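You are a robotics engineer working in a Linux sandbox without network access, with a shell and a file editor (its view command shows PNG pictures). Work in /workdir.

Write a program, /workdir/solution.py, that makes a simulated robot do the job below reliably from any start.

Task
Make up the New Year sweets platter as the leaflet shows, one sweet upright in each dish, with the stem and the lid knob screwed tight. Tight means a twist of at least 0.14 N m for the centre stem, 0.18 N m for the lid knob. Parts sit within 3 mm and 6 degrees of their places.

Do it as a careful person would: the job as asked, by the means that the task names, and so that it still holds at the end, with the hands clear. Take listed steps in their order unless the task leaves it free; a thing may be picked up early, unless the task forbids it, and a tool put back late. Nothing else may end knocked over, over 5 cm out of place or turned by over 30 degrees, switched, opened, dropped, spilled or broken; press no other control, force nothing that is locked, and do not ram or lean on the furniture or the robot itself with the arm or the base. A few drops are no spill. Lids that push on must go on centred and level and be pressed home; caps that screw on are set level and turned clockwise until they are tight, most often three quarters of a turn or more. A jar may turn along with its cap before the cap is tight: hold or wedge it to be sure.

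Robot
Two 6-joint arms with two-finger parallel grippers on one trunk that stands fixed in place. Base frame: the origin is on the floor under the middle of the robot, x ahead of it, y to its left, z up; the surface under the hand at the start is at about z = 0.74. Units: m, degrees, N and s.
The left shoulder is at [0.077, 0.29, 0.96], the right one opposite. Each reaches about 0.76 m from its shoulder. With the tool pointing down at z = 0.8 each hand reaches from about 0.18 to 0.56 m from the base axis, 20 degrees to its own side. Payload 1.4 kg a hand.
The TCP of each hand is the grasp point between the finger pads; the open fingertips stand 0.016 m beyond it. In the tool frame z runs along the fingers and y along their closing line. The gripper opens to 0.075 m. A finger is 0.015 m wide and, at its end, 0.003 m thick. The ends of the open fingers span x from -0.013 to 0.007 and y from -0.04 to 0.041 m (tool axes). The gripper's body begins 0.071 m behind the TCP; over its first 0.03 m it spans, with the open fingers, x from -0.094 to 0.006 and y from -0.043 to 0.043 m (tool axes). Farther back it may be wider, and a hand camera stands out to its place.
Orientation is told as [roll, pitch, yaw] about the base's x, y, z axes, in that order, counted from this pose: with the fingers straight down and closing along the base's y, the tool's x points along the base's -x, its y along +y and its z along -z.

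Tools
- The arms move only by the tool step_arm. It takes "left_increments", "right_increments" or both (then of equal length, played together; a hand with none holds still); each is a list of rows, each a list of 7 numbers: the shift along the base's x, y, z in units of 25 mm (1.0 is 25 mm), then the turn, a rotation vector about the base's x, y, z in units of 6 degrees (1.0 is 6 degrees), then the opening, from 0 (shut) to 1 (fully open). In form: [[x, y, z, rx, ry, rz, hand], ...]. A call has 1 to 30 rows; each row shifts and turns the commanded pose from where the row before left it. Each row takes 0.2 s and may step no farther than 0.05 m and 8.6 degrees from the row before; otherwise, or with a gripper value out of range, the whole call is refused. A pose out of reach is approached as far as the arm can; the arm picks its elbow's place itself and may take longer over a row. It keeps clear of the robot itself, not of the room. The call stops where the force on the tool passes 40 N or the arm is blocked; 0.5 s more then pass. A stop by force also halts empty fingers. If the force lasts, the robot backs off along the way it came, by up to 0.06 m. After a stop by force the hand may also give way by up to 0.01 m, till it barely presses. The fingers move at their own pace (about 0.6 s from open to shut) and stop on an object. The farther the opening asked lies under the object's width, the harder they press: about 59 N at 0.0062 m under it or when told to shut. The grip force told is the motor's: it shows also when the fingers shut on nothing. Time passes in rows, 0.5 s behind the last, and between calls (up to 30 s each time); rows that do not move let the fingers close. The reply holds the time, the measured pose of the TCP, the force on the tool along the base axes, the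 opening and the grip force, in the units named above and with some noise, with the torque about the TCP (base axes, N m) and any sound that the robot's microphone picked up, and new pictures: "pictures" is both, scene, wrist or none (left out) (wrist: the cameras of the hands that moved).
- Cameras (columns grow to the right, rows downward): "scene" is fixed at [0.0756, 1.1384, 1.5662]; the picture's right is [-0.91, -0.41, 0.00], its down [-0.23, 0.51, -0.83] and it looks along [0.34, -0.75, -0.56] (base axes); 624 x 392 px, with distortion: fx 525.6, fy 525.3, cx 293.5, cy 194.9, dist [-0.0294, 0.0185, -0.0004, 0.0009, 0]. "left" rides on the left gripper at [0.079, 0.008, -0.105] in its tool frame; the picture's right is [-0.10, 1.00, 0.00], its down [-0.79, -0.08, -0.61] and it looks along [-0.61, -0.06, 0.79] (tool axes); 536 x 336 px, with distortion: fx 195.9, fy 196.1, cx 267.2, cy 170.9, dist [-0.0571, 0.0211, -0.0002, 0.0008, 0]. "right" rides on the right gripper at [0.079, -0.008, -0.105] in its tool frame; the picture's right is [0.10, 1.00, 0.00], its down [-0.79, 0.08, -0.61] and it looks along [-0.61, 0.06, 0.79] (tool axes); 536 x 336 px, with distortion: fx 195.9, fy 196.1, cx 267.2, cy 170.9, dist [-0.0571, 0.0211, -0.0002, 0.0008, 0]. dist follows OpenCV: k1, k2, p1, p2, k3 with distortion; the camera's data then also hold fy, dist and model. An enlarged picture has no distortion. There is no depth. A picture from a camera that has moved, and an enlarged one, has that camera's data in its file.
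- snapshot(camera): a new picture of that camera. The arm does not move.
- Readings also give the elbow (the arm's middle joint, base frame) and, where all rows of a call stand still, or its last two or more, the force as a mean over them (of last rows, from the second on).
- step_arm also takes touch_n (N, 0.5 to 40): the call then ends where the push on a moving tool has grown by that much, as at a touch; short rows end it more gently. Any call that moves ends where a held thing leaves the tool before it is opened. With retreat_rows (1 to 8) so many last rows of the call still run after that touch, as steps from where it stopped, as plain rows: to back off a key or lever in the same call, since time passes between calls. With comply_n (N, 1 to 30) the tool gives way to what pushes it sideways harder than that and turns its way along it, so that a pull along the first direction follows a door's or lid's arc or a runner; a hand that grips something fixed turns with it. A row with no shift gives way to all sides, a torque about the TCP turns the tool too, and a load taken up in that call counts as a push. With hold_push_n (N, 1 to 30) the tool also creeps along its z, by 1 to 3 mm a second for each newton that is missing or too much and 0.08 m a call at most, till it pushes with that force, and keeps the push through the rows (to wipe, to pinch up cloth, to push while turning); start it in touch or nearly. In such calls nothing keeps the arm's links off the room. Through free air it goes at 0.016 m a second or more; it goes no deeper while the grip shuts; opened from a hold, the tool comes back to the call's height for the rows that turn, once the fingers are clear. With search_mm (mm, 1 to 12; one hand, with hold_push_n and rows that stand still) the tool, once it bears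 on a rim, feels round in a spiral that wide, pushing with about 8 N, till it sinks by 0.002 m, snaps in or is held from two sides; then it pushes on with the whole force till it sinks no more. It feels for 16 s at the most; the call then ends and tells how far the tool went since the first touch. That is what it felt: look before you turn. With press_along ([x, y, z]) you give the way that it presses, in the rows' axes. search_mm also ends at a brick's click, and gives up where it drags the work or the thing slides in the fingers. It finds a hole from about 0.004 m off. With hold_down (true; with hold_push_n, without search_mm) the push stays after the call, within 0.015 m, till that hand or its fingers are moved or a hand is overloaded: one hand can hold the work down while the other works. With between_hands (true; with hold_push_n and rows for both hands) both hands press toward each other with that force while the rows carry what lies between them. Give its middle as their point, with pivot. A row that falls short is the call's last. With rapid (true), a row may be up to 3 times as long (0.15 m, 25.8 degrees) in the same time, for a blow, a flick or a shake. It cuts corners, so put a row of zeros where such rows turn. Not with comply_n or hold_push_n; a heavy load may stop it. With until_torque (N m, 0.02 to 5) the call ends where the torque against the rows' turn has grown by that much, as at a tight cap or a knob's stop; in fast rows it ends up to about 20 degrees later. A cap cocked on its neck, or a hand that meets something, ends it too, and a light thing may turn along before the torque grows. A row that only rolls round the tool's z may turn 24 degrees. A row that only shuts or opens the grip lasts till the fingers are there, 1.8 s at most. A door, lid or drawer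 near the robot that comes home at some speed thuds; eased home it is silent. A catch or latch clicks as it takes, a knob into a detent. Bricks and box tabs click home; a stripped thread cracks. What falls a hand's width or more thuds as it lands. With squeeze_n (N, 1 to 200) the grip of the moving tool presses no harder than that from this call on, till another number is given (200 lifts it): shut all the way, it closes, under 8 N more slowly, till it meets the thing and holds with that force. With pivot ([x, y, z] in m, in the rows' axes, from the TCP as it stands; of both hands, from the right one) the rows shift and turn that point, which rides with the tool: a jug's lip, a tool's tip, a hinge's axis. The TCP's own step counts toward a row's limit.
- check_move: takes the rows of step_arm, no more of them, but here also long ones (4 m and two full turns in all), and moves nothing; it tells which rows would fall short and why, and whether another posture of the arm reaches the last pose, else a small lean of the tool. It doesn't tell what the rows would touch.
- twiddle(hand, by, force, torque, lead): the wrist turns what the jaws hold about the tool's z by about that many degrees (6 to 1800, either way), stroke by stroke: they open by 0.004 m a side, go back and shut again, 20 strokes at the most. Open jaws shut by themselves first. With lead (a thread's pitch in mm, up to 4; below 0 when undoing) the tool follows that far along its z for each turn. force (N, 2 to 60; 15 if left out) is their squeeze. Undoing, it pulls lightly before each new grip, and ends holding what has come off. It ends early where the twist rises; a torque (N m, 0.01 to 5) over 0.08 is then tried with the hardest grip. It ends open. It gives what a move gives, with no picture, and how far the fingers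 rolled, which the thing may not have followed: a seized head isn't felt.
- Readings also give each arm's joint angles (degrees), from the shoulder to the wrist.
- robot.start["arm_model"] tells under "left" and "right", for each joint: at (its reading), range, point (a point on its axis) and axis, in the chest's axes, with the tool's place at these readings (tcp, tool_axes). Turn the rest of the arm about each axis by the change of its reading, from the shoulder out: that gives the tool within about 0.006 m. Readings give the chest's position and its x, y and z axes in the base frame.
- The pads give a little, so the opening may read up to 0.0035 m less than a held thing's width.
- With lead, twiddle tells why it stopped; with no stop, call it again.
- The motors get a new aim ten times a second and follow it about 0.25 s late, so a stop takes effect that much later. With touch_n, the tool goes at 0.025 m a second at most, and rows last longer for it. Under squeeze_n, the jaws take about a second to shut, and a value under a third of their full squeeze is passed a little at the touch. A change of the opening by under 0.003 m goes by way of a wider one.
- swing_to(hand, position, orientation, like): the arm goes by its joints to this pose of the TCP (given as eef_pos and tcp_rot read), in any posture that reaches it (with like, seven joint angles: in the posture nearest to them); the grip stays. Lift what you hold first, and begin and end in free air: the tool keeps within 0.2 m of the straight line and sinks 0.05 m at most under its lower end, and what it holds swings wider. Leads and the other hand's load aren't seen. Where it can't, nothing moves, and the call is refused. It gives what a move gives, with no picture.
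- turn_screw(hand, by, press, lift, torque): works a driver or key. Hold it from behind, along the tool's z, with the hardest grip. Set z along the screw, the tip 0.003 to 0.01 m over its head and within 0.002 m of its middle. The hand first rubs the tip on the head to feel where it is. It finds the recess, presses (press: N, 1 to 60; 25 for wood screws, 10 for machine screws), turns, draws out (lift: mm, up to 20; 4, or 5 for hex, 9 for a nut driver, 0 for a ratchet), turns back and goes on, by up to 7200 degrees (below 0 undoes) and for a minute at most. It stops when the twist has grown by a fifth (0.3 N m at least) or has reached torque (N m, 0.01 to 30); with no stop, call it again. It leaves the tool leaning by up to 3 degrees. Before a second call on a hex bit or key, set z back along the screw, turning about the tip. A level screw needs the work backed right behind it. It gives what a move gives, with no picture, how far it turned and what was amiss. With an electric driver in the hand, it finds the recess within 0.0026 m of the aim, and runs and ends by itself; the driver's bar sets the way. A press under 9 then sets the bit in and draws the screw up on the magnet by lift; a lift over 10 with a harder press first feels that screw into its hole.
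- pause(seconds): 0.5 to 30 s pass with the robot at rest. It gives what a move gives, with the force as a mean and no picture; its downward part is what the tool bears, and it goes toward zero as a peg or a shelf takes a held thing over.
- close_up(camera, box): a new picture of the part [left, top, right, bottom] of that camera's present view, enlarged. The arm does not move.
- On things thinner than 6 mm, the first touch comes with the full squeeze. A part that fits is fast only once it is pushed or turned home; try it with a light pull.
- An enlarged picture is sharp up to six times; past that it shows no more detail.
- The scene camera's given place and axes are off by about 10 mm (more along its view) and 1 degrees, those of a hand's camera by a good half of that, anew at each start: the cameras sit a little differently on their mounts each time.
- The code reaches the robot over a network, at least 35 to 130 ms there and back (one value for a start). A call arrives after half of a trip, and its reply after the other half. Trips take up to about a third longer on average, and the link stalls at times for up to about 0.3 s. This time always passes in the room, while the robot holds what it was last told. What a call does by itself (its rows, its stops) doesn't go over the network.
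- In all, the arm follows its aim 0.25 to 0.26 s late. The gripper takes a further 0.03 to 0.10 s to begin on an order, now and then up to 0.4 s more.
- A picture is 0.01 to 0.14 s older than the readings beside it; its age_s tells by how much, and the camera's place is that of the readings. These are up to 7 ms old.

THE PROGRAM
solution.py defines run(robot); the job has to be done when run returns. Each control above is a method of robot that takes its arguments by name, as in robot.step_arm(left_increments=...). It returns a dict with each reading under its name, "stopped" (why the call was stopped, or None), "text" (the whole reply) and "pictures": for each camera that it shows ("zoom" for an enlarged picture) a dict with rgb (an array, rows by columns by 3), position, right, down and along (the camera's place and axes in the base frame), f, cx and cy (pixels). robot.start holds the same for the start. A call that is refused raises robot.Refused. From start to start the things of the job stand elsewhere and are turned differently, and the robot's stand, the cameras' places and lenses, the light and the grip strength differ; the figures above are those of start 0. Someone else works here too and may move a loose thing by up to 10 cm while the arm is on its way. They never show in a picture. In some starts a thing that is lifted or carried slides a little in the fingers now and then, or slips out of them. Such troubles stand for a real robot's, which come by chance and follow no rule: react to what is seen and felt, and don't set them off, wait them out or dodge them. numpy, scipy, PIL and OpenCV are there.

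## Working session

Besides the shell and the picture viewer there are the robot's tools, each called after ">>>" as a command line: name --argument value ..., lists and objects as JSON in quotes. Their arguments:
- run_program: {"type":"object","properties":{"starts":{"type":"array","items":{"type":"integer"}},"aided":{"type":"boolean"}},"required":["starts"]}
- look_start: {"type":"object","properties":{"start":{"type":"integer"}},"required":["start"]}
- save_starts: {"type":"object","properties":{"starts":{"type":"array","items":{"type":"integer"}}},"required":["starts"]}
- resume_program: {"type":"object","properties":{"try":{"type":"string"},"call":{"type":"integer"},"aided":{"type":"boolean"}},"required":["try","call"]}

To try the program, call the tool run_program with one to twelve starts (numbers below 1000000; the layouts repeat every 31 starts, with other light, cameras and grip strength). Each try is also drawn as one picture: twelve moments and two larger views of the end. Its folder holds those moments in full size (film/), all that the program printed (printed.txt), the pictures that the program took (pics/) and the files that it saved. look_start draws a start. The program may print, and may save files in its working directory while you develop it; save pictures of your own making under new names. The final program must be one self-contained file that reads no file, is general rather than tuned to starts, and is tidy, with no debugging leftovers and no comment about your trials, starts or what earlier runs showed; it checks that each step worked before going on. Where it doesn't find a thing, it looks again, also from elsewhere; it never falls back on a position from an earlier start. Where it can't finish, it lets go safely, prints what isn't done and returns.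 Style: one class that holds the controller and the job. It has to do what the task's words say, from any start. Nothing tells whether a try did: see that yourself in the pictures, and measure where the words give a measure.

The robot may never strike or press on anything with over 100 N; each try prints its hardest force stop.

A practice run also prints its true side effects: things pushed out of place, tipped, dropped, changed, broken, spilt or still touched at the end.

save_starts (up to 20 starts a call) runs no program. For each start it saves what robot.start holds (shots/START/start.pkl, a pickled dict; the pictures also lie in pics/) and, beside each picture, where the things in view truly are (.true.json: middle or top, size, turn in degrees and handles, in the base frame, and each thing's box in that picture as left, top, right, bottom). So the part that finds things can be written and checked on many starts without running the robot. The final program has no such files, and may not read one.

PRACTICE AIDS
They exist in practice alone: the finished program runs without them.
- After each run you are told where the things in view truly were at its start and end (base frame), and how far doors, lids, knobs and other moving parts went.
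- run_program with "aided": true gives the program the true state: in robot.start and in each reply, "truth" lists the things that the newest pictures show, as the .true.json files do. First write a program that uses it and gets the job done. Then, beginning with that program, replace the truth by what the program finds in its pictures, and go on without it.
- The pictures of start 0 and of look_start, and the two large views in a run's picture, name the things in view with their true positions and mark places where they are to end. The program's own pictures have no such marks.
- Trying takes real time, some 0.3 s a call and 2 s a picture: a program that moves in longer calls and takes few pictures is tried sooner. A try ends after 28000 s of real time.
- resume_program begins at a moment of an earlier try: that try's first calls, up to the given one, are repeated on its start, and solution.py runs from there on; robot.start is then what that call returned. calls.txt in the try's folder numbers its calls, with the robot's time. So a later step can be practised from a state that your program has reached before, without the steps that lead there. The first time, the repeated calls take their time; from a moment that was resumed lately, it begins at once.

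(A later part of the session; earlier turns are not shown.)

```bash
cd /workdir; sed -n 1,450p src/e_job.py
```

```text
# ---------------------------------------------------------------- the job

ORDER = ("stem", "cream", "green", "jelly", "ingot", "lid", "knob")
TWISTS = dict(stem=0.40, knob=0.44)  # as read, which includes some 0.15 N m of the wrist's friction
HOVER, STROKE = 0.05, 50 * DEG
# Where to try in turn for a seat that is missed, in units of the thing's leeway.
ASIDES = [np.zeros(3)] + [out * rz((turn + step) * DEG)[:, 0] for out, turn in ((1.5, 0), (2.6, 30), (3, 0))
                          for step in (0, 180, 120, 300, 60, 240)]
PLATTER_HANDY = np.array([0.41, 0.03])
TCP, PAD = np.zeros(3), np.array([0, 0, 0.012])
# For the left hand: x, y, height over the table, yaw, tilt. The right hand mirrors them.
PARKING = (0.25, 0.335, 0.22, 10, 10)
LOOKOUTS = [(0.30, 0.14, 0.23, -10, 10), (0.42, 0.08, 0.16, -75, 10), (0.44, 0.12, 0.16, 20, 25),
            (0.45, 0.22, 0.18, -30, 40), (0.48, 0.33, 0.20, 15, 35), (0.34, 0.34, 0.20, 55, 15),
            (0.46, 0.30, 0.15, -70, 0), (0.30, 0.30, 0.16, -15, -5)]
LEAST_MATCH = dict(platter=0.4, cream=0.5, green=0.5, jelly=0.5, ingot=0.35, stem=0.35, lid=0.35, knob=0.35)


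class Job:
    """Raises RuntimeError for a mishap that another try may mend, LookupError where none can."""

    def __init__(self, robot):
        self.robot, self.arms, self.seats = robot, {}, seats()
        for side in SIDES:
            T, picture = read_pose(robot.start, side), robot.start["pictures"][side]
            self.arms[side] = SimpleNamespace(
                side=side, aim=T, q=read_joints(robot.start, side), play=np.zeros(6),
                opening=0.075, width=0.075, twist=0.0, thing=None, held=None, move=None, parked=False,
                errors=ERROR_MEANS.copy(), expected=ERROR_MEANS.copy(), doubt=np.diag(ERROR_SPREADS ** 2),
                mount=inverse(T) @ camera_pose(picture), lens=lens_of(picture))
        self.things = [SimpleNamespace(number=number, kind=kind, T=None, lost=True, seated=None, done=False,
                                       tight=False, tried=[], misfits=0)
                       for number, kind in enumerate(k for k in KINDS for _ in range(KINDS[k].count))]
        self.platter, self.table, self.room = self.things[0], None, np.full(MAP_SIZE, TABLE, np.float32)
        self.note(robot.start)

    # ------------------------------------------------------------ moving an arm

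    def note(self, reply):
        for side, arm in self.arms.items():
            q = read_joints(reply, side)
            arm.play = np.clip(arm.play - (q - arm.q), -PLAY, PLAY)
            arm.q, arm.width, arm.twist = q, reply[side + "_grip_width"], reply[side + "_ft_torque"][2]

    def bent(self, arm, q):
        """What the gears make of these joint readings, coming from the present ones."""
        return q + np.clip(arm.play - (q - arm.q), -PLAY, PLAY) + GIVE * gravity_torques(arm.side, q)

    def tool(self, arm, q=None):
        return true_tool(arm.side, self.bent(arm, arm.q if q is None else q), arm.errors)

    def order_for(self, arm, q):
        """The pose to command so that the arm, with its sag and its load, is drawn toward these joint angles."""
        load = KINDS[arm.thing.kind].weight if arm.thing else 0
        return on_grid(forward(arm.side, q - SAG + pushing(arm.side, q, load * UP)))

    def ease(self, arm):
        """Commands the pose that the arm has, so that the commanded pose is known again."""
        arm.aim = self.order_for(arm, arm.q)
        try:
            self.note(self.robot.swing_to(hand=arm.side, position=arm.aim[:3, 3].tolist(),
                                          orientation=angles_of(arm.aim).tolist(),
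                                          like=np.insert(arm.q / DEG, 2, 0).tolist()))
        except self.robot.Refused:
            arm.aim = forward(arm.side, arm.q)

    def send(self, arm, aims, may_stop=False, **options):
        """Gives the arm these joint aims in turn. Tells why it stopped, if it may and did."""
        rows = []
        for q in aims:
            start, step = arm.aim, step_between(arm.aim, self.order_for(arm, q))
            parts = int(max(np.linalg.norm(step[:3]) / 0.049, np.linalg.norm(step[3:]) / (8.5 * DEG))) + 1
            for k in range(parts):
                before, arm.aim = arm.aim, on_grid(moved(start, step * (k + 1) / parts))
                row = step_between(before, arm.aim) / np.repeat([0.025, 6 * DEG], 3)
                rows.append([*row.tolist(), float(arm.opening / 0.075)])
        fell_short = False
        for k in range(0, len(rows), 30):
            reply = self.robot.step_arm(**{arm.side + "_increments": rows[k:k + 30]}, **options)
            self.note(reply)
            fell_short |= "out of reach" in reply["text"]
            if reply["stopped"]:
                self.ease(arm)
                if may_stop:
                    return reply["stopped"]
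                raise RuntimeError(reply["stopped"])
        if fell_short:
            self.ease(arm)

    def leading(self, arm, path):
        """Aims that lead the joints along a path by as much as their friction holds them back."""
        return [q + friction_lag(arm.side, q) * np.clip((q - before) * len(path) / (0.1 * DEG), -1, 1)
                for before, q in zip([arm.q, *path], path)]

    def follow(self, arm, path):
        """Takes the joints along a path."""
        aims, steps, play = self.leading(arm, path), np.diff([arm.q, *path], axis=0), arm.play
        self.send(arm, aims + aims[-1:] * 2)
        for step in steps:
            play = np.clip(play - step, -PLAY, PLAY)
        arm.play = np.where(np.abs(steps).sum(0) > 2 * DEG, play, arm.play)

    def shift(self, arm, q):
        """Takes the joints to angles near their present ones."""
        self.follow(arm, np.linspace(arm.q, q, int(np.abs(q - arm.q).max() / (2 * DEG)) + 4)[1:])

    def glide(self, arm, T, pace):
        start = self.tool(arm)
        step = step_between(start, T)
        count = int(max(np.linalg.norm(step[:3]) / pace, np.linalg.norm(step[3:]) / (6 * DEG))) + 1
        self.follow(arm, [readings_for(arm.side, moved(start, step * (k + 1) / count), arm.errors)
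                          for k in range(count)])

    def travel(self, arm, T):
        """Goes to T, as low as the hand and its load can pass over everything, with the other arm out of the way."""
        for other in self.arms.values():
            if other is not arm and not other.parked:
                self.park(other)
        self.ease(arm)
        self.cross(arm, T)
        arm.parked = False

    def cross(self, arm, T):
        points = hand_points(max(arm.opening, arm.width))
        if arm.thing:
            points = np.vstack([points, apply(arm.held, body_points(arm.thing.kind))])
        start, ground = self.tool(arm), self.ground(0.02)
        way = sweep(arm.side, start, T)
        level = max(P[2, 3] + 0.02 - clearance(ground, apply(P, points)) for P in way)
        way = [raised(P, max(0, level - P[2, 3])) for P in way]
        up, down = (np.arange(0.015, P[2, 3] - Q[2, 3], 0.02) for P, Q in ((way[0], start), (way[-1], T)))
        way = [raised(start, h) for h in up] + way + [raised(T, h) for h in down[::-1]] + [T]
        self.follow(arm, [readings_for(arm.side, P, arm.errors) for P in way])

    def posture(self, arm, x, y, height, yaw, tilt):
        s = SIDES[arm.side]
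        return pose([x, s * y, TABLE + height], tool_axes(s * yaw * DEG, tilt * DEG))

    def park(self, arm):
        self.cross(arm, self.posture(arm, *PARKING))
        arm.parked = True

    def grip(self, arm, opening, squeeze=None):
        self.send(arm, [arm.q])
        arm.opening, options = opening, {"squeeze_n": squeeze} if squeeze else {}
        row = [0.0] * 6 + [float(opening / 0.075)]
        self.note(self.robot.step_arm(**{arm.side + "_increments": [row, row]}, **options))

    # ------------------------------------------------------------ fine moves
    # A joint comes to rest a little off its aim, and sticks when it is to turn by a small angle. So a
    # fine move turns few joints while the rest stand still, and starts from what the readings tell.

    def rates(self, arm, q, point):
        return jacobian(arm.side, q + arm.errors[:6], point - arm.errors[12:15])

    def solved(self, arm, q, point, goal, joints):
        """q with these joints turned so that a point of the tool comes as near to goal as they can bring it."""
        q = q.copy()
        for _ in range(6):
            here = apply(self.tool(arm, q), point)
            q[joints] += np.linalg.lstsq(self.rates(arm, q, here)[:3, joints], goal - here, rcond=None)[0]
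        return np.clip(q, JOINT_LOW + 1.5 * DEG, JOINT_HIGH - 1.5 * DEG)

    def over(self, arm, T, point, height):
        """The joint readings from which a plunge by this height ends in the tool pose T."""
        return self.solved(arm, readings_for(arm.side, T, arm.errors), point, apply(raised(T, height), point),
                           [0, *PLUNGERS])

    def trim(self, arm, point, goal, within, joint, others=PLUNGERS):
        """Turns one joint until the others, turned later, can bring a point of the tool within this of goal."""
        extra = 0.0
        for _ in range(5):
            q, before = self.solved(arm, arm.q, point, goal, [joint, *others]), arm.q
            change = (q - before) * np.eye(6)[joint]
            if np.linalg.norm(apply(self.tool(arm, q), point) - apply(self.tool(arm, q - change), point)) < within:
                return
            self.shift(arm, before + change + extra * np.sign(change))
            extra = extra + 0.15 * DEG if (arm.q - before)[joint] / change[joint] < 0.3 else 0.0

    def align(self, arm, T, point, height):
        """Gets ready for a plunge by this height that ends in the tool pose T. Tells whether the arm had to swing."""
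        q, before = self.over(arm, T, point, height), arm.q
        if (np.abs(q - arm.q) > np.array([0.5, 1.5, 0.7, 2.5, 1.0, 0.5]) * DEG).any():
            self.shift(arm, q)
        self.trim(arm, point, apply(T, point), 0.0025, 0)
        self.trim(arm, point, apply(T, point), 0.0012, 4)
        return abs(arm.q[0] - before[0]) > 0.15 * DEG

    def plunge(self, arm, point, goal):
        """Takes a point of the tool straight down or up to goal, or onto what lies between, by the
        shoulder and the wrist's pitch alone. Tells where the point got to."""
        start, path = apply(self.tool(arm), point), [arm.q]
        for share in np.linspace(0, 1, int(abs(goal[2] - start[2]) / 0.0035) + 3)[1:]:
            place = start + (goal - start) * np.minimum(1, share * np.array([2.5, 2.5, 1]))
            path.append(self.solved(arm, path[-1], point, place, PLUNGERS))
        aims = self.leading(arm, path[1:])
        self.send(arm, aims + aims[-1:])
        return apply(self.tool(arm), point)

    def lift(self, arm, height):
        self.plunge(arm, TCP, raised(self.tool(arm), height)[:3, 3])

    def descend(self, arm, T):
        """Plunges the open fingers to the pose T, and sets them true if they end well off it."""
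        goal = apply(T, PAD)
        if self.plunge(arm, PAD, goal)[2] < goal[2] + 0.007:
            for joint, others in ((3, [1, 4]), (4, [1]), (1, [])):
                self.trim(arm, PAD, goal, 0.002, joint, others)
        if np.linalg.norm(apply(self.tool(arm), PAD) - goal) > 0.005:
            raise RuntimeError("the fingers don't get down to their place")

    def land(self, arm, point, goal, depth):
        """Sets a point of the held thing true just over goal. Then the shoulder alone nods, so that the point
        passes through goal and goes deeper by depth, if nothing is in the way. Tells how far it sank below goal.
        The wrist's roll, where it points the right way, sets a round thing more finely than its pitch does."""
        kind = KINDS[arm.thing.kind]
        self.plunge(arm, point, goal + 0.0045 * UP)
        self.trim(arm, point, goal, 0.4 * kind.leeway, 5 if kind.folds == 24 and abs(arm.q[5]) > 35 * DEG else 3, [1, 4])
        self.trim(arm, point, goal, 0.4 * kind.leeway, 4, [1])
        q = self.solved(arm, arm.q, point, goal, [1])
        self.follow(arm, np.linspace(arm.q, q - SHOULDER * depth / self.rates(arm, q, goal)[2, 1], 8)[1:])
        return goal[2] - apply(self.tool(arm), point)[2]

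    def wrist_path(self, arm, poses):
        """Joint angles that turn the tool through these poses while the shoulder and the elbow stand still."""
        q, path, joints = arm.q.copy(), [], [0, 3, 4, 5]
        weight = 1 / np.array([0.0003, 0.0003, 0.003, 1.5 * DEG, 1.5 * DEG, DEG])
        for T in poses:
            for _ in range(3):
                now = self.tool(arm, q)
                J = self.rates(arm, q, now[:3, 3])[:, joints]
                q[joints] += np.linalg.lstsq(J * weight[:, None], step_between(now, T) * weight, rcond=None)[0]
            path.append(q.copy())
        return path

    # ------------------------------------------------------------ seeing

    def resting(self, but=None):
        held = [arm.thing for arm in self.arms.values()]
        return [t for t in self.things if not t.lost and not any(t is h for h in held + [but])]

    def ground(self, margin, but=None):
        return np.maximum(self.room, height_map(self.resting(but), margin))

    def set_camera(self, view):
        view.tool = true_tool(view.arm.side, view.bent, view.arm.errors)
        view.T = view.tool @ moved(view.arm.mount, view.arm.errors[6:12])

    def view_of(self, arm, picture):
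        view = SimpleNamespace(
            arm=arm, image=cv2.GaussianBlur(np.float32(picture["rgb"]), (0, 0), 0.6),
            bent=self.bent(arm, joints_at(arm.side, camera_pose(picture) @ inverse(arm.mount))), **lens_of(picture))
        self.set_camera(view)
        view.free = beside_hand(view, view.tool, arm.width)
        return view

    def look(self, arm, around=None):
        """A picture from the arm's camera: the whole of it, or enlarged round these points."""
        if around is None:
            return self.view_of(arm, self.robot.snapshot(camera=arm.side)["pictures"][arm.side])
        whole = SimpleNamespace(T=self.tool(arm) @ moved(arm.mount, arm.errors[6:12]), **arm.lens)
        pixels = project(whole, around)
        box = np.r_[np.clip(pixels.min(0) - 12, 0, whole.size - 60), np.clip(pixels.max(0) + 12, 60, whole.size)]
        return self.view_of(arm, self.robot.close_up(camera=arm.side, box=box.astype(int).tolist())["pictures"]["zoom"])

    def parts(self, thing):
        dishes = [(t.kind, t.seated) for t in self.things if t.kind in DISHES and t.done]
        return alone(thing.kind) + (dishes if thing is self.platter else [])

    def cover(self, view, but):
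        """For each pixel, the height of the top of the other things that lie there."""
        bodies = [apply(t.T, body_points(t.kind)) for t in self.resting(but) if t.kind not in ("platter", "lid")]
        if view.arm.thing and view.arm.thing is not but and view.arm.thing.kind != "lid":
            bodies.append(apply(view.tool @ view.arm.held, body_points(view.arm.thing.kind)))
        cover = np.zeros(view.image.shape[:2], np.float32)
        for points in sorted(bodies, key=lambda p: p[:, 2].max()):
            if ((points - view.T[:3, 3]) @ view.T[:3, 2]).min() > 0.03:
                paint(view, cover, points, float(points[:, 2].max()), 1)
        return cover

    def measure(self, view, thing, T, spread, reach, turns=(0,)):
        """The fit of a thing within about reach of T, or None if the picture doesn't show it there."""
        parts = self.parts(thing)
        if sample(view.free, project(view, apply(T, body_points(thing.kind)))[None]).mean() < 0.25:
            return None
        cover = self.cover(view, thing)
        best = fit(view, parts, T, spread, 0.003, cover)
        if best.match < 0.92:
            best = max(best, fit_nearby(view, parts, T, turns, reach, spread, cover) or best, key=lambda f: f.match)
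        return best if best.match > LEAST_MATCH[thing.kind] and best.shown > 0.25 else None

    def sightings(self, view, reach, farthest):
        """Sightings of the things that stand on the table itself."""
        self.set_camera(view)
        found = []
        for thing in self.resting():
            if thing.T[2, 3] == TABLE and np.linalg.norm(thing.T[:3, 3] - view.T[:3, 3]) < farthest:
                lean = 0.001 if thing.kind in SMALL else 0.02
                turns = [a + b for a in ((0, 120, 240) if thing.kind in DISHES else (0,))
                         for b in ((-10, 0, 10) if KINDS[thing.kind].folds < 24 else (0,))]
                fitted = self.measure(view, thing, thing.T, [0.006] * 3 + [lean, lean, yaw_spread(thing.kind)],
                                      reach, np.array(turns) * DEG)
                found += [sighting(view, thing, fitted)] if fitted else []
        return found

    def adjust(self, sightings, keep):
        """Solves for the arms' errors and the places of the things on the table that suit these sightings best."""
        slots = {side: np.arange(17) + 17 * k for k, side in enumerate(self.arms)}
        things = {s.thing.number: s.thing for s in sightings}
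        slots.update({number: np.arange(3) + 34 + 3 * k for k, number in enumerate(things)})
        for tolerance in (1e4, 300, 30, 12, 12):
            H, b = np.eye(34 + 3 * len(things)) * 10, np.zeros(34 + 3 * len(things))
            for side, arm in self.arms.items():
                H[np.ix_(slots[side], slots[side])] = np.linalg.inv(arm.doubt)
                b[slots[side]] = np.linalg.solve(arm.doubt, arm.expected - arm.errors)
            for s in sightings:
                self.set_camera(s.view)
                arm, seen, axes = s.view.arm, s.view.T @ s.T, np.kron(np.eye(2), s.view.T[:3, :3])
                miss, weight = step_between(seen, s.thing.T), axes @ s.weight @ axes.T
                weight /= 1 + miss @ weight @ miss / tolerance
                J = np.hstack([sensitivity(arm.side, s.view.bent, arm.errors, arm.mount, s.thing.T[:3, 3]), -np.eye(6)[:, [0, 1, 5]]])
                at = np.r_[slots[arm.side], slots[s.thing.number]]
                H[np.ix_(at, at)] += J.T @ weight @ J
                b[at] += J.T @ weight @ miss
            step = np.linalg.solve(H, b)
            for side, arm in self.arms.items():
                arm.errors = arm.errors + step[slots[side]]
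            for number, thing in things.items():
                x, y, yaw = step[slots[number]]
                thing.T = standing(thing.T[:2, 3] + [x, y], heading(thing.T) + yaw * (KINDS[thing.kind].folds < 24))
        for side, arm in self.arms.items() if keep else ():
            arm.expected, arm.doubt = arm.errors, np.linalg.inv(H)[np.ix_(slots[side], slots[side])]
        for thing in self.things:
            thing.T = thing.T if thing.seated is None else self.platter.T @ thing.seated

    def refresh(self, view, reach=0.012):
        """Updates what this picture shows of the things on the table and of the arm's errors. Tells what was seen."""
        view.arm.doubt = view.arm.doubt + np.diag(ERROR_DRIFTS ** 2)
        found = self.sightings(view, reach, 0.36)
        self.adjust(found, keep=True)
        self.set_camera(view)
        return {s.thing.number for s in found}

    def check_fingers(self, arm):
        """Finds the camera's seat on the hand from the outline of the open fingers."""
        view = self.look(arm, apply(self.tool(arm), np.vstack(finger_lumps(0.075, 2))))
        view.free = np.pad(np.ones(np.subtract(view.free.shape, 4), np.float32), 2)
        fingers = alone("fingers")
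        guesses = [pose(view.tool[:3, 3] + d * view.T[:3, 2], view.tool[:3, :3]) for d in (-0.012, 0, 0.012)]
        fitted = max((fit(view, fingers, T, [0.008] * 3 + [0.012] * 3, 0.007) for T in guesses), key=lambda f: f.match)
        if fitted.match > 0.5:
            J = sensitivity(arm.side, view.bent, arm.errors, arm.mount, fitted.T[:3, 3]) * (np.arange(17) // 6 == 1)
            noise = np.linalg.inv(fitted.information + np.eye(6)) + np.diag(np.square([0.0005] * 3 + [0.01] * 3))
            gain = arm.doubt @ J.T @ np.linalg.inv(J @ arm.doubt @ J.T + noise)
            arm.expected = arm.errors = arm.errors + gain @ step_between(fitted.T, view.tool)
            arm.doubt = arm.doubt - gain @ J @ arm.doubt

    def platter_in(self, view, near, reach):
        """The platter's fit, from a guess that may be well off, also in height."""
        parts = self.parts(self.platter)
        guesses = [moved(near, np.array([0, 0, z, 0, 0, a * DEG])) for z in (-0.02, 0, 0.02) for a in (-15, 0, 15)]
        T, _ = search(view, parts, guesses, reach, 0.003)
        for slack in (0.008, 0.003):
            fitted = fit(view, parts, T, [0.02] * 3 + [0.08, 0.08, 0.2], slack)
            T = fitted.T
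        return fitted if fitted.match > 0.5 and fitted.shown > 0.35 else None

    def survey(self):
        """Looks the table over with both hands, which also tells their errors."""
        views = []
        for arm in self.arms.values():
            self.ease(arm)
        for arm in self.arms.values():
            for k, lookout in enumerate(LOOKOUTS):
                self.travel(arm, self.posture(arm, *lookout))
                if k in (0, 5):
                    self.check_fingers(arm)
                views.append(self.look(arm))
        self.make_out(views)
        for thing in self.things:
            self.find(thing)
        feet = np.vstack([apply(t.T, body_points(t.kind)) for t in self.things])
        self.table = cv2.convexHull(np.float32(feet[:, :2]))
        return True

    def make_out(self, views):
        """Finds the platter in the views, then by its help the rest, and from all of it the arms' errors."""
        found = []
        for view in views:
            self.set_camera(view)
            fits = [self.platter_in(view, pose(place), 0.05) for place in patches(view, "platter")[:1]]
            found += [(view, f) for f in fits if f and abs(heading(f.T)) < 30 * DEG]
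        if not found:
            raise LookupError("no platter in sight")
        self.platter.T, self.platter.lost = standing(np.median([f.T[:2, 3] for _, f in found], axis=0)), False
        self.adjust([sighting(view, self.platter, f) for view, f in found], keep=False)
        self.room = leaflet_room(self.leaflet_in(views))
        seen = [(kind, f) for view in views for kind in ORDER for f in candidates(view, kind, self.room)]
        votes = [sum(g.match ** 8 for other, g in seen if other == kind and apart(f.T, g.T) < 0.015
                     and abs(wrapped(heading(f.T) - heading(g.T), 2 * np.pi / KINDS[kind].folds)) < 20 * DEG)
                 + 0.1 * f.match for kind, f in seen]
        for k in np.argsort(votes)[::-1]:
            kind, f = seen[k]
            missing = [t for t in self.things if t.kind == kind and t.lost]
            if missing and votes[k] > 0.25 and all(apart(f.T, t.T) > 0.02 + 0.5 * (KINDS[kind].radius + KINDS[t.kind].radius)
                                                   for t in self.resting()):
                missing[0].T, missing[0].lost = standing(f.T[:2, 3], heading(f.T)), False
        for reach, keep in ((0.012, False), (0.004, True)):
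            self.adjust([s for view in views for s in self.sightings(view, reach, 0.5)], keep)
        self.room = leaflet_room(self.leaflet_in(views))

    def leaflet_in(self, views):
        """The place of the leaflet's foot, which lies behind the platter."""
        guess, information, pull = standing(self.platter.T[:2, 3] + [0.155, 0]), np.eye(2) / 0.01 ** 2, np.zeros(2)
        for view in views:
            self.set_camera(view)
            f = fit(view, alone("leaflet"), guess, [0.01, 0.01] + [1e-4] * 4, 0.015, self.cover(view, None))
            if f.match > 0.4:
                information, pull = information + f.information[:2, :2], pull + f.information[:2, :2] @ (f.T - guess)[:2, 3]
        return standing(guess[:2, 3] + np.linalg.solve(information, pull))

    def lookouts(self, near):
        """Arms and poses to look from: first round this place, if there is one, then all over the table."""
        arms = list(self.arms.values())
        if near is not None:
            arms.sort(key=lambda arm: apart(near, pose(arm_base(arm.side))) + 0.08 * arm.parked)
            x, y = near[:2, 3] - arm_base(arms[0].side)[:2]
            for back, height, turn in ((0.06, 0.14, 0), (0.03, 0.16, 50), (0.03, 0.16, -50), (0.14, 0.2, 0)):
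                swing, out = np.arctan2(y, x), np.clip(np.hypot(x, y) - back, 0.2, 0.5)
                place = arm_base(arms[0].side)[:2] + out * rz(swing)[:2, 0]
                yield arms[0], pose([*place, TABLE + height], tool_axes(swing + turn * DEG, (out - 0.2) * 100 * DEG))
        for arm, lookout in product(arms, LOOKOUTS):
            yield arm, self.posture(arm, *lookout)

    def find(self, thing):
        """Looks for a thing, if it is lost, from one place after another."""
        for arm, T in self.lookouts(thing.T) if thing.lost else ():
            arm.opening = arm.opening if arm.thing else 0.075
            self.travel(arm, T)
            view = self.look(arm)
            self.refresh(view)
            if self.recognise(view, thing):
                return
        if thing.lost:
            raise LookupError(f"a {KINDS[thing.kind].name} is not to be found")

    def recognise(self, view, thing):
        if thing is self.platter:
            fits = [f for f in [self.platter_in(view, thing.T, 0.12)] if f]
        else:
```

```bash
cd /workdir; sed -n 450,860p src/e_job.py
```

```text
        else:
            peers = [t for t in self.resting() if (t.kind in SMALL) == (thing.kind in SMALL) and t is not self.platter]
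            fits = [f for f in candidates(view, thing.kind, self.room) if f.match > 0.72
                    and all(apart(f.T, t.T) > 0.03 for t in peers)]
        if fits:
            T = max(fits, key=lambda f: f.match).T
            aloft = thing is not self.platter and apart(T, self.platter.T) < PLATTER_RADIUS
            thing.T, thing.lost = raised(standing(T[:2, 3], heading(T)), aloft * (FLOOR + 0.002)), False
        return not thing.lost

    def lose(self, thing, why):
        thing.lost = True
        raise RuntimeError(f"the {KINDS[thing.kind].name} {why}")

    # ------------------------------------------------------------ planning

    def strain(self, arm, T, hand, ground, rise=HOVER):
        """How awkward it is to come down to this tool pose; inf if it is out of reach or the hand won't fit."""
        room, elbow = np.inf, np.inf
        for P in (T, raised(T, rise)):
            q = rough_readings(arm.side, P, arm.errors)
            room, elbow = min(room, joint_room(q)), min(elbow, q[2])
            if room < 5 * DEG:
                return np.inf
        if clearance(ground, apply(T, hand)) < 0.001 or apply(T, hand)[:, 0].min() < TRUNK_FRONT:
            return np.inf
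        return max(0, 55 - elbow / DEG) / 25 + max(0, 15 - room / DEG) / 10

    def stances(self, kind, T, ground, leaving, among=None):
        """For each arm and grasp that can take a thing at T (or leave it there): the strain, and T turned to suit."""
        folds, found = 1 if kind == "platter" else KINDS[kind].folds, {}
        turned = [T @ pose(R=rz(2 * np.pi * k / folds)) for k in range(folds)]
        rise = 0.085 if kind == "lid" and leaving else HOVER
        for side, number in product(self.arms, range(len(GRASPS[kind]))) if among is None else among:
            grasp = GRASPS[kind][number]
            if apart(T, pose(arm_base(side))) < 0.85:
                rolls = [abs(wrapped(heading(P @ grasp.tool @ pose(R=DOWN)) - bearing(side, P))) for P in turned]
                strains = [self.strain(self.arms[side], P @ grasp.tool, grasp.hands[leaving], ground, rise)
                           + (0.5 * abs(roll - 65 * DEG) if leaving and folds == 24 else 0.1 * roll)
                           for P, roll in zip(turned, rolls)]
                if min(strains) < np.inf:
                    found[side, number] = min(strains) + grasp.drawback / 2, turned[np.argmin(strains)]
        return found

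    def joined(self, thing, takes, leaves, seat=None):
        """The easiest move that takes a thing in one of these ways and leaves it in one of those, if there is any."""
        moves = [SimpleNamespace(strain=takes[key][0] + leaves[key][0] + thing.tried.count(key), key=key,
                                 arm=self.arms[key[0]], grasp=GRASPS[thing.kind][key[1]], thing=thing, seat=seat,
                                 source=takes[key][1], goal=leaves[key][1])
                 for key in takes if key in leaves]
        return min(moves, key=lambda move: move.strain, default=None)

    def free_spots(self, thing, near, ground):
        """Well-spread places for a thing where the table is known to be and to be bare, the nearest first."""
        radius, spots = KINDS[thing.kind].radius, []
        bare = cv2.distanceTransform(np.uint8(ground < TABLE + 0.001), cv2.DIST_L2, 5) * CELL
        grid = np.mgrid[0.24:0.62:0.015, -0.5:0.55:0.015].reshape(2, -1).T
        for xy in grid[np.argsort(np.linalg.norm(grid - near, axis=1))]:
            if (bare[tuple(cells(xy))] > radius + 0.015 and cv2.pointPolygonTest(self.table, tuple(xy), True) > 0.6 * radius
                    and all(np.linalg.norm(xy - other) > 0.05 for other in spots)):
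                spots.append(xy)
        return spots[:14]

    def next_move(self, things):
        """The next move of one of these things: onto a seat or, where no grasp does that, to a spot on the way.
        The hand stays steep at the seat if it can, since its camera judges distances badly at a slant."""
        kind = things[0].kind
        astray = [t for t in things if apart(t.T, self.platter.T) < PLATTER_RADIUS + KINDS[kind].radius / 2][:1]
        things, ground = astray or things, self.ground(0.002, *astray)
        takes = [self.stances(kind, t.T, self.ground(0.003, t), False) for t in things]
        free = [seat for seat in self.seats if seat.kind == kind and not seat.thing]
        ways = [self.stances(kind, self.platter.T @ seat.T, ground, True) for seat in free]
        for tilt in (25 * DEG, 90 * DEG):
            leaves = [{key: way[key] for key in way if GRASPS[kind][key[1]].tilt < tilt} for way in ways]
            direct = [[m for m in (self.joined(t, take, leave, seat) for t, take in zip(things, takes)) if m]
                      for seat, leave in zip(free, leaves)]
            moves = min(filter(None, direct), key=len, default=None) or self.first_legs(things, takes, leaves)
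            if moves:
                return min(moves, key=lambda move: move.strain)

    def first_legs(self, things, takes, leaves):
        """Moves to spots on the table from which a second move goes on to a seat, with the strain of both."""
        kind, moves = things[0].kind, []
        turns = {1: range(0, 360, 20), 2: range(0, 180, 30)}.get(KINDS[kind].folds, [0])
        for thing, take in zip(things, takes):
            ground = self.ground(0.005, thing)
            spots = self.free_spots(thing, self.platter.T[:2, 3] - [0.08, 0], ground) if take and any(leaves) else []
            for spot in (standing(xy, yaw * DEG) for xy, yaw in product(spots, turns)):
                there = self.joined(thing, take, self.stances(kind, spot, ground, True, take))
                onward = [self.joined(thing, self.stances(kind, spot, ground, False, leave), leave)
                          for leave in (leaves if there else ())]
                if any(onward):
                    there.strain += min(move.strain for move in onward if move)
                    moves.append(there)
        return moves

    # ------------------------------------------------------------ handling

    def approach(self, arm, thing, stance):
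        """Comes over a tool pose, given in the thing's frame, and looks at the thing from there."""
        before = thing.T
        self.travel(arm, self.tool(arm, self.over(arm, before @ stance, PAD, HOVER)))
        self.look_after(self.look(arm), thing)
        if np.abs(step_between(before, thing.T) / np.repeat([0.012, 12 * DEG], 3)).max() > 1:
            raise RuntimeError(f"the {KINDS[thing.kind].name} has been moved")

    def pick(self, move):
        arm, thing, grasp = move.arm, move.thing, move.grasp
        arm.opening, arm.move, thing.T = grasp.openings[0], move, move.source
        self.approach(arm, thing, grasp.tool)
        stance = thing.T @ grasp.tool
        self.align(arm, stance, PAD, HOVER)
        self.descend(arm, stance)
        self.grip(arm, 0, grasp.squeeze)
        if not -0.0028 < arm.width - grasp.width < 0.0035:
            raise RuntimeError(f"the fingers missed the {KINDS[thing.kind].name}")
        off = apply(inverse(stance), self.tool(arm)[:3, 3]) * [1, 0, 1]
        arm.thing, arm.held = thing, inverse(stance @ pose(off)) @ thing.T

    def look_after(self, view, thing):
        """Updates a thing's pose from a picture that ought to show it."""
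        seen = self.refresh(view)
        if thing.T[2, 3] != TABLE:
            lean = 0.04 if thing.kind in SMALL else 0.1
            fitted = self.measure(view, thing, thing.T, [0.004, 0.004, 0.001 if thing.kind in SMALL else 0.004,
                                                         lean, lean, yaw_spread(thing.kind)], 0.012)
            if fitted:
                thing.T, seen = fitted.T, {thing.number}
        if thing.number not in seen:
            self.lose(thing, "is not where it was")

    def check_hold(self, arm):
        """Measures how the thing sits in the fingers, which leave it free only in their own plane."""
        thing, dish = arm.thing, arm.thing.kind in DISHES
        if not -0.0028 < arm.width - arm.move.grasp.width < 0.0035:
            raise RuntimeError(f"the {KINDS[thing.kind].name} has slipped in the fingers")
        view = self.look(arm, apply(self.tool(arm) @ arm.held, 1.15 * body_points(thing.kind)))
        T, leeway = view.tool @ arm.held, 0.003 if thing.kind in SMALL else 0.005
        fitted = self.measure(view, thing, T, [leeway] * 3 + [10 * leeway] * 2 + [yaw_spread(thing.kind) / 3], 0.008)
        if fitted:
            axes = turning_about(view.tool[:3, 3], T[:3, 3]) @ np.kron(np.eye(2), view.tool[:3, :3])
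            prior = axes @ np.diag(np.square([0.002, 0.001 if dish else 0.0004, 0.002, 0.03, 0.04, 0.03])) @ axes.T
            miss, doubt = step_between(T, fitted.T), doubt_of(view, thing.kind, fitted, 0.02 * dish)
            prior *= max(1, miss @ np.linalg.solve(prior + doubt, miss) / 8)
            arm.held = inverse(view.tool) @ moved(T, prior @ np.linalg.solve(prior + doubt, miss))

    def put(self, arm, goal, seat=None):
        """Takes the held thing over its goal, looks at both, and lowers it."""
        thing, kind, place = arm.thing, KINDS[arm.thing.kind], inverse(self.platter.T) @ goal
        height, socket = max((seat.entry if seat else 0) + 0.018, 0.034), kind.socket * UP
        self.travel(arm, self.tool(arm, self.over(arm, goal @ inverse(arm.held), apply(arm.held, socket), height)))
        for aside in ASIDES[:None if thing.kind in TWISTS else 7]:
            for _ in range(3):
                if seat:
                    self.look_after(self.look(arm), self.platter)
                    goal = self.platter.T @ place
                self.check_hold(arm)
                if not self.align(arm, goal @ inverse(arm.held), apply(arm.held, socket), height) or not seat:
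                    break
            point, home = apply(arm.held, socket), apply(goal, socket)
            if self.lower(arm, point, home, seat, rz(bearing(arm.side, goal)) @ aside * kind.leeway):
                self.release(arm, goal)
                return
            self.plunge(arm, point, home + height * UP)
        raise RuntimeError(f"the {kind.name} doesn't go in")

    def lower(self, arm, point, home, seat, aside):
        """Takes a point of the held thing home, through its seat's mouth if there is one. Tells whether it went."""
        if not seat:
            self.plunge(arm, point, home - 0.0025 * UP)
        elif seat.kind in SWEETS:
            self.land(arm, point, home, 0.002)
        elif self.land(arm, point, home + seat.entry * UP + aside, min(0.008, seat.entry - 0.002)) < 0.0035:
            return False
        elif seat.kind in DISHES:
            return self.land(arm, point, home, 0.0025) > 0.004 - seat.entry
        else:
            return self.plunge(arm, point, home + (seat.rest - 0.004) * UP)[2] < home[2] + seat.entry - 0.004
        return True

    def release(self, arm, T):
        """Leaves the held thing, which is at about T, and lifts the hand off it."""
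        thing = arm.thing
        self.grip(arm, arm.move.grasp.openings[1])
        thing.T, arm.thing = T, None
        self.lift(arm, HOVER)

    def carry(self, move):
        arm, thing, seat = move.arm, move.thing, move.seat
        place = inverse(self.platter.T) @ move.goal
        thing.tried.append(move.key)
        self.pick(move)
        self.lift(arm, 0.025)
        self.put(arm, self.platter.T @ place if seat else move.goal, seat)
        if seat:
            self.check_seat(arm, thing, seat, place)

    def check_seat(self, arm, thing, seat, place):
        """Looks whether a thing sits in its place; one that has failed to before is judged less finely."""
        thing.T = raised(self.platter.T @ place, seat.rest)
        self.look_after(self.look(arm), thing)
        miss = step_between(raised(self.platter.T @ place, seat.rest), thing.T)
        within = 0.005 if seat.rest else 0.0023 + 0.0006 * thing.misfits
        if np.linalg.norm(miss[:2]) > within or miss[2] > 0.004 or np.linalg.norm(miss[3:]) > 4 * DEG:
            thing.misfits += 1
            raise RuntimeError(f"the {KINDS[thing.kind].name} doesn't sit in its place")
        found = inverse(self.platter.T) @ moved(self.platter.T @ place, miss * [1, 1, 0, 0, 0, 1])
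        seat.thing, thing.seated, thing.done = thing, place if seat.rest else found, True

    def hook(self, thing):
        """Draws a dish that lies out of reach nearer, with the shut fingers inside it."""
        ground, hand, ways = self.ground(0.002), hand_points(0), []
        for arm, tilt, roll, back, aside in product(self.arms.values(), range(20, 56, 5), (0, 70, -70, 90, -90, 105, -105),
                                                    (0, 0.008, 0.016), (0, 0.012, -0.012)):
            yaw = bearing(arm.side, thing.T)
            tip = pose(thing.T[:3, 3] + rz(yaw) @ [-back, aside, 0.013], tool_axes(yaw, tilt * DEG) @ rz(roll * DEG))
            strain = self.strain(arm, tip @ pose([0, 0, -0.016]), hand[hand[:, 2] < -0.035], ground)
            ways.append((strain + tilt / 30 + 30 * (back + abs(aside)), arm, tip @ pose([0, 0, -0.016])))
        strain, arm, stance = min(ways, key=lambda way: way[0])
        if strain == np.inf:
            raise LookupError(f"a {KINDS[thing.kind].name} is out of reach")
        others, here = np.vstack([apply(t.T, body_points(t.kind)) for t in self.resting(thing)]), thing.T[:2, 3]
        pulls = {turn: -0.085 * rz(bearing(arm.side, thing.T) + turn * DEG)[:, 0] for turn in range(-50, 51, 10)}
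        pull = pulls[max(pulls, key=lambda turn: min(0.06, distance_to_track(others, here, here + 0.7 * pulls[turn][:2]).min())
                         - abs(turn) / 5000)]
        arm.opening, stance = 0, inverse(thing.T) @ stance
        self.approach(arm, thing, stance)
        self.glide(arm, thing.T @ stance, 0.007)
        self.glide(arm, pose(pull) @ thing.T @ stance, 0.007)
        self.glide(arm, pose(HOVER * UP - 0.2 * pull) @ self.tool(arm), 0.008)
        thing.T, thing.lost = pose(0.7 * pull) @ thing.T, True

    def draw_platter(self):
        """One step toward having the platter where both hands work well on it. Tells whether it is there."""
        platter, start, ways = self.platter, self.platter.T[:2, 3], []
        bodies = [(t, apply(t.T, body_points(t.kind))) for t in self.resting(platter)]
        for xy in np.mgrid[0.38:0.62:0.01, -0.1:0.2:0.01].reshape(2, -1).T:
            if cv2.pointPolygonTest(self.table, tuple(xy), True) > 0.085:
                blocking = [t for t, points in bodies if distance_to_track(points, start, xy).min()
                            < min(PLATTER_RADIUS + 0.012, distance_to_track(points, start, start).min() - 0.002)]
                if all(t.kind in SMALL for t in blocking):
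                    ways.append((np.linalg.norm((xy - PLATTER_HANDY) * [1, 0.6]) + 0.008 * len(blocking), xy, blocking))
        cost, xy, blocking = min(ways, key=lambda way: way[0], default=(np.inf, start, []))
        if np.linalg.norm((start - PLATTER_HANDY) * [1, 0.6]) < cost + 0.025:
            return True
        if blocking:
            track = [SimpleNamespace(kind="lid", T=standing(at)) for at in np.linspace(start, xy, 4)]
            self.set_aside(blocking[0], height_map(track, 0.012))
        else:
            self.drag(standing(xy, heading(platter.T)))
        return False

    def set_aside(self, thing, barred):
        ground = np.maximum(self.ground(0.005, thing), barred)
        take = self.stances(thing.kind, thing.T, self.ground(0.003, thing), False)
        moves = [self.joined(thing, take, self.stances(thing.kind, standing(xy), ground, True, take))
                 for xy in self.free_spots(thing, thing.T[:2, 3], ground)]
        if not any(moves):
            raise LookupError(f"there is no room for a {KINDS[thing.kind].name}")
        self.carry(min(filter(None, moves), key=lambda move: move.strain + 4 * apart(move.source, move.goal)))

    def drag(self, goal):
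        """Slides the platter by the part of its rim that goes ahead."""
        platter, ground, ahead = self.platter, self.ground(0.002), unit(goal[:3, 3] - self.platter.T[:3, 3])
        takes = self.stances("platter", platter.T, ground, False)
        leaves = self.stances("platter", goal, self.ground(0.002, platter), True, takes)
        leaves = {key: (strain - 30 * (goal[:3, :3] @ GRASPS["platter"][key[1]].tool[:3, 3]) @ ahead, T)
                  for key, (strain, T) in leaves.items()}
        move = self.joined(platter, takes, leaves)
        if not move:
            raise LookupError("the platter's rim is out of reach")
        self.pick(move)
        self.glide(move.arm, goal @ inverse(move.arm.held), 0.006)
        self.release(move.arm, goal)
        platter.lost = not self.recognise(self.look(move.arm), platter)

    # ------------------------------------------------------------ screwing

    def screw_down(self, thing):
        """Turns the stem or the knob clockwise, stroke by stroke, until it is tight."""
        grasp, ground = SCREW_GRASPS[thing.kind], self.ground(0.002, thing)

        def stance(angle):
            return pose(apply(self.platter.T, thing.seated[:3, 3]), rz(bearing(arm.side, self.platter.T) + angle)) @ grasp.tool

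        strains = {}
        for arm in self.arms.values():
            strains[arm.side] = max(self.strain(arm, stance(a), grasp.hands[0], ground) for a in (-STROKE, 0, STROKE))
        arm = self.arms[min(strains, key=strains.get)]
        if strains[arm.side] == np.inf:
            raise LookupError(f"the {KINDS[thing.kind].name} is out of reach")
        arm.opening = grasp.openings[0]
        self.travel(arm, self.tool(arm, self.over(arm, stance(0), PAD, HOVER)))
        self.look_after(self.look(arm), self.platter)
        self.align(arm, stance(0), PAD, HOVER)
        self.descend(arm, stance(0))
        back, on = np.linspace(-STROKE, STROKE, 11)[1:], np.linspace(STROKE, -STROKE, 17)[1:]
        for _ in range(24):
            self.ease(arm)
            now = heading(self.tool(arm) @ inverse(stance(0)))
            self.follow(arm, self.wrist_path(arm, [stance(a) for a in back[back > min(now, 0.9 * STROKE)]]))
            self.trim(arm, TCP, stance(STROKE)[:3, 3], 0.0028, 1, [3, 4])
            self.trim(arm, TCP, stance(STROKE)[:3, 3], 0.0013, 3, [4])
            self.trim(arm, TCP, stance(STROKE)[:3, 3], 0.0013, 4, [3])
            self.clasp(arm, thing, grasp.squeeze)
            aims = self.leading(arm, self.wrist_path(arm, [stance(a) for a in on]))
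            stiff = self.send(arm, aims + pushing(arm.side, arm.q, -3 * UP), True, until_torque=0.13)
            if stiff and self.tighten(arm, thing, stance):
                break
            self.grip(arm, grasp.openings[1])
        else:
            raise RuntimeError(f"the {KINDS[thing.kind].name} doesn't get tight")
        self.grip(arm, grasp.openings[0])
        self.lift(arm, HOVER)
        self.look_after(self.look(arm), thing)
        thing.tight = True

    def clasp(self, arm, thing, squeeze):
        self.grip(arm, 0, squeeze)
        if not -0.003 < arm.width - SCREW_GRASPS[thing.kind].width < 0.002:
            raise RuntimeError(f"the fingers missed the {KINDS[thing.kind].name}")

    def tighten(self, arm, thing, stance):
        """Turns on in steps with a hard grip, pressing so that the platter stays. Tells whether it got tight."""
        self.clasp(arm, thing, 50)
        now, turn = heading(self.tool(arm) @ inverse(stance(0))), 0
        path = self.wrist_path(arm, [stance(now - a * DEG) for a in np.arange(0, 36, 0.5)])
        path += pushing(arm.side, arm.q, -8 * UP)
        while turn < len(path):
            self.send(arm, [path[turn]] * 2)
            if turn and arm.twist > TWISTS[thing.kind]:
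                return True
            turn += int(np.clip(16 * (TWISTS[thing.kind] - arm.twist), 0, 5)) + 1
        return False

    # ------------------------------------------------------------ the whole

    def advance(self, kind):
        """One step toward having all things of this kind in their places. Tells whether they are."""
        things = [t for t in self.things if t.kind == kind]
        waiting = [t for t in things if not t.done]
        if waiting:
            move = self.next_move(waiting)
            if move:
                self.carry(move)
            elif kind in DISHES:
                self.hook(min(waiting, key=lambda t: t.T[0, 3]))
            else:
                raise LookupError(f"no grasp takes the {KINDS[kind].name} to its place")
        elif kind in TWISTS and not things[0].tight:
            self.screw_down(things[0])
        else:
            return True

    def recover(self):
        """Gets the hands empty and clear after a mishap. What they still hold goes back where it came from."""
        for arm in self.arms.values():
            thing = arm.thing
            if thing and thing is not self.platter and arm.width > 0.5 * arm.move.grasp.width:
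                self.put(arm, arm.move.source)
            elif not arm.parked:
                self.grip(arm, min(0.075, max(arm.opening, arm.width + 0.012)))
                if thing:
                    thing.T, thing.lost, arm.thing = standing((self.tool(arm) @ arm.held)[:2, 3]), True, None
                self.lift(arm, np.clip(TABLE + 0.14 - self.tool(arm)[2, 3], 0, HOVER))

    def persist(self, step, *arguments):
        """Repeats a step until it tells that it is through, mending mishaps on the way."""
        mishaps, shaken = 0, False
        for _ in range(40):
            try:
                if shaken:
                    self.recover()
                shaken = False
                for thing in self.things if self.table is not None else ():
                    self.find(thing)
                if step(*arguments):
                    return
            except RuntimeError as mishap:
                print(f"Trying again: {mishap}.")
                mishaps, shaken = mishaps + 1, True
                if mishaps > 10:
                    break
        raise LookupError("too many tries failed")

    def work(self):
        try:
            self.persist(self.survey)
            self.persist(self.draw_platter)
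            for kind in ORDER:
                self.persist(self.advance, kind)
        except (LookupError, self.robot.Refused) as reason:
            print(f"Giving up: {reason}.")
        try:
            self.recover()
            for arm in self.arms.values():
                self.park(arm)
        except (RuntimeError, self.robot.Refused) as reason:
            print(f"The hands are not parked: {reason}.")
        undone = [KINDS[t.kind].name for t in self.things[1:] if not t.done or (t.kind in TWISTS and not t.tight)]
        print("Not done: " + ", ".join(undone) + "." if undone else "The platter is made up.")


def run(robot):
    Job(robot).work()
```

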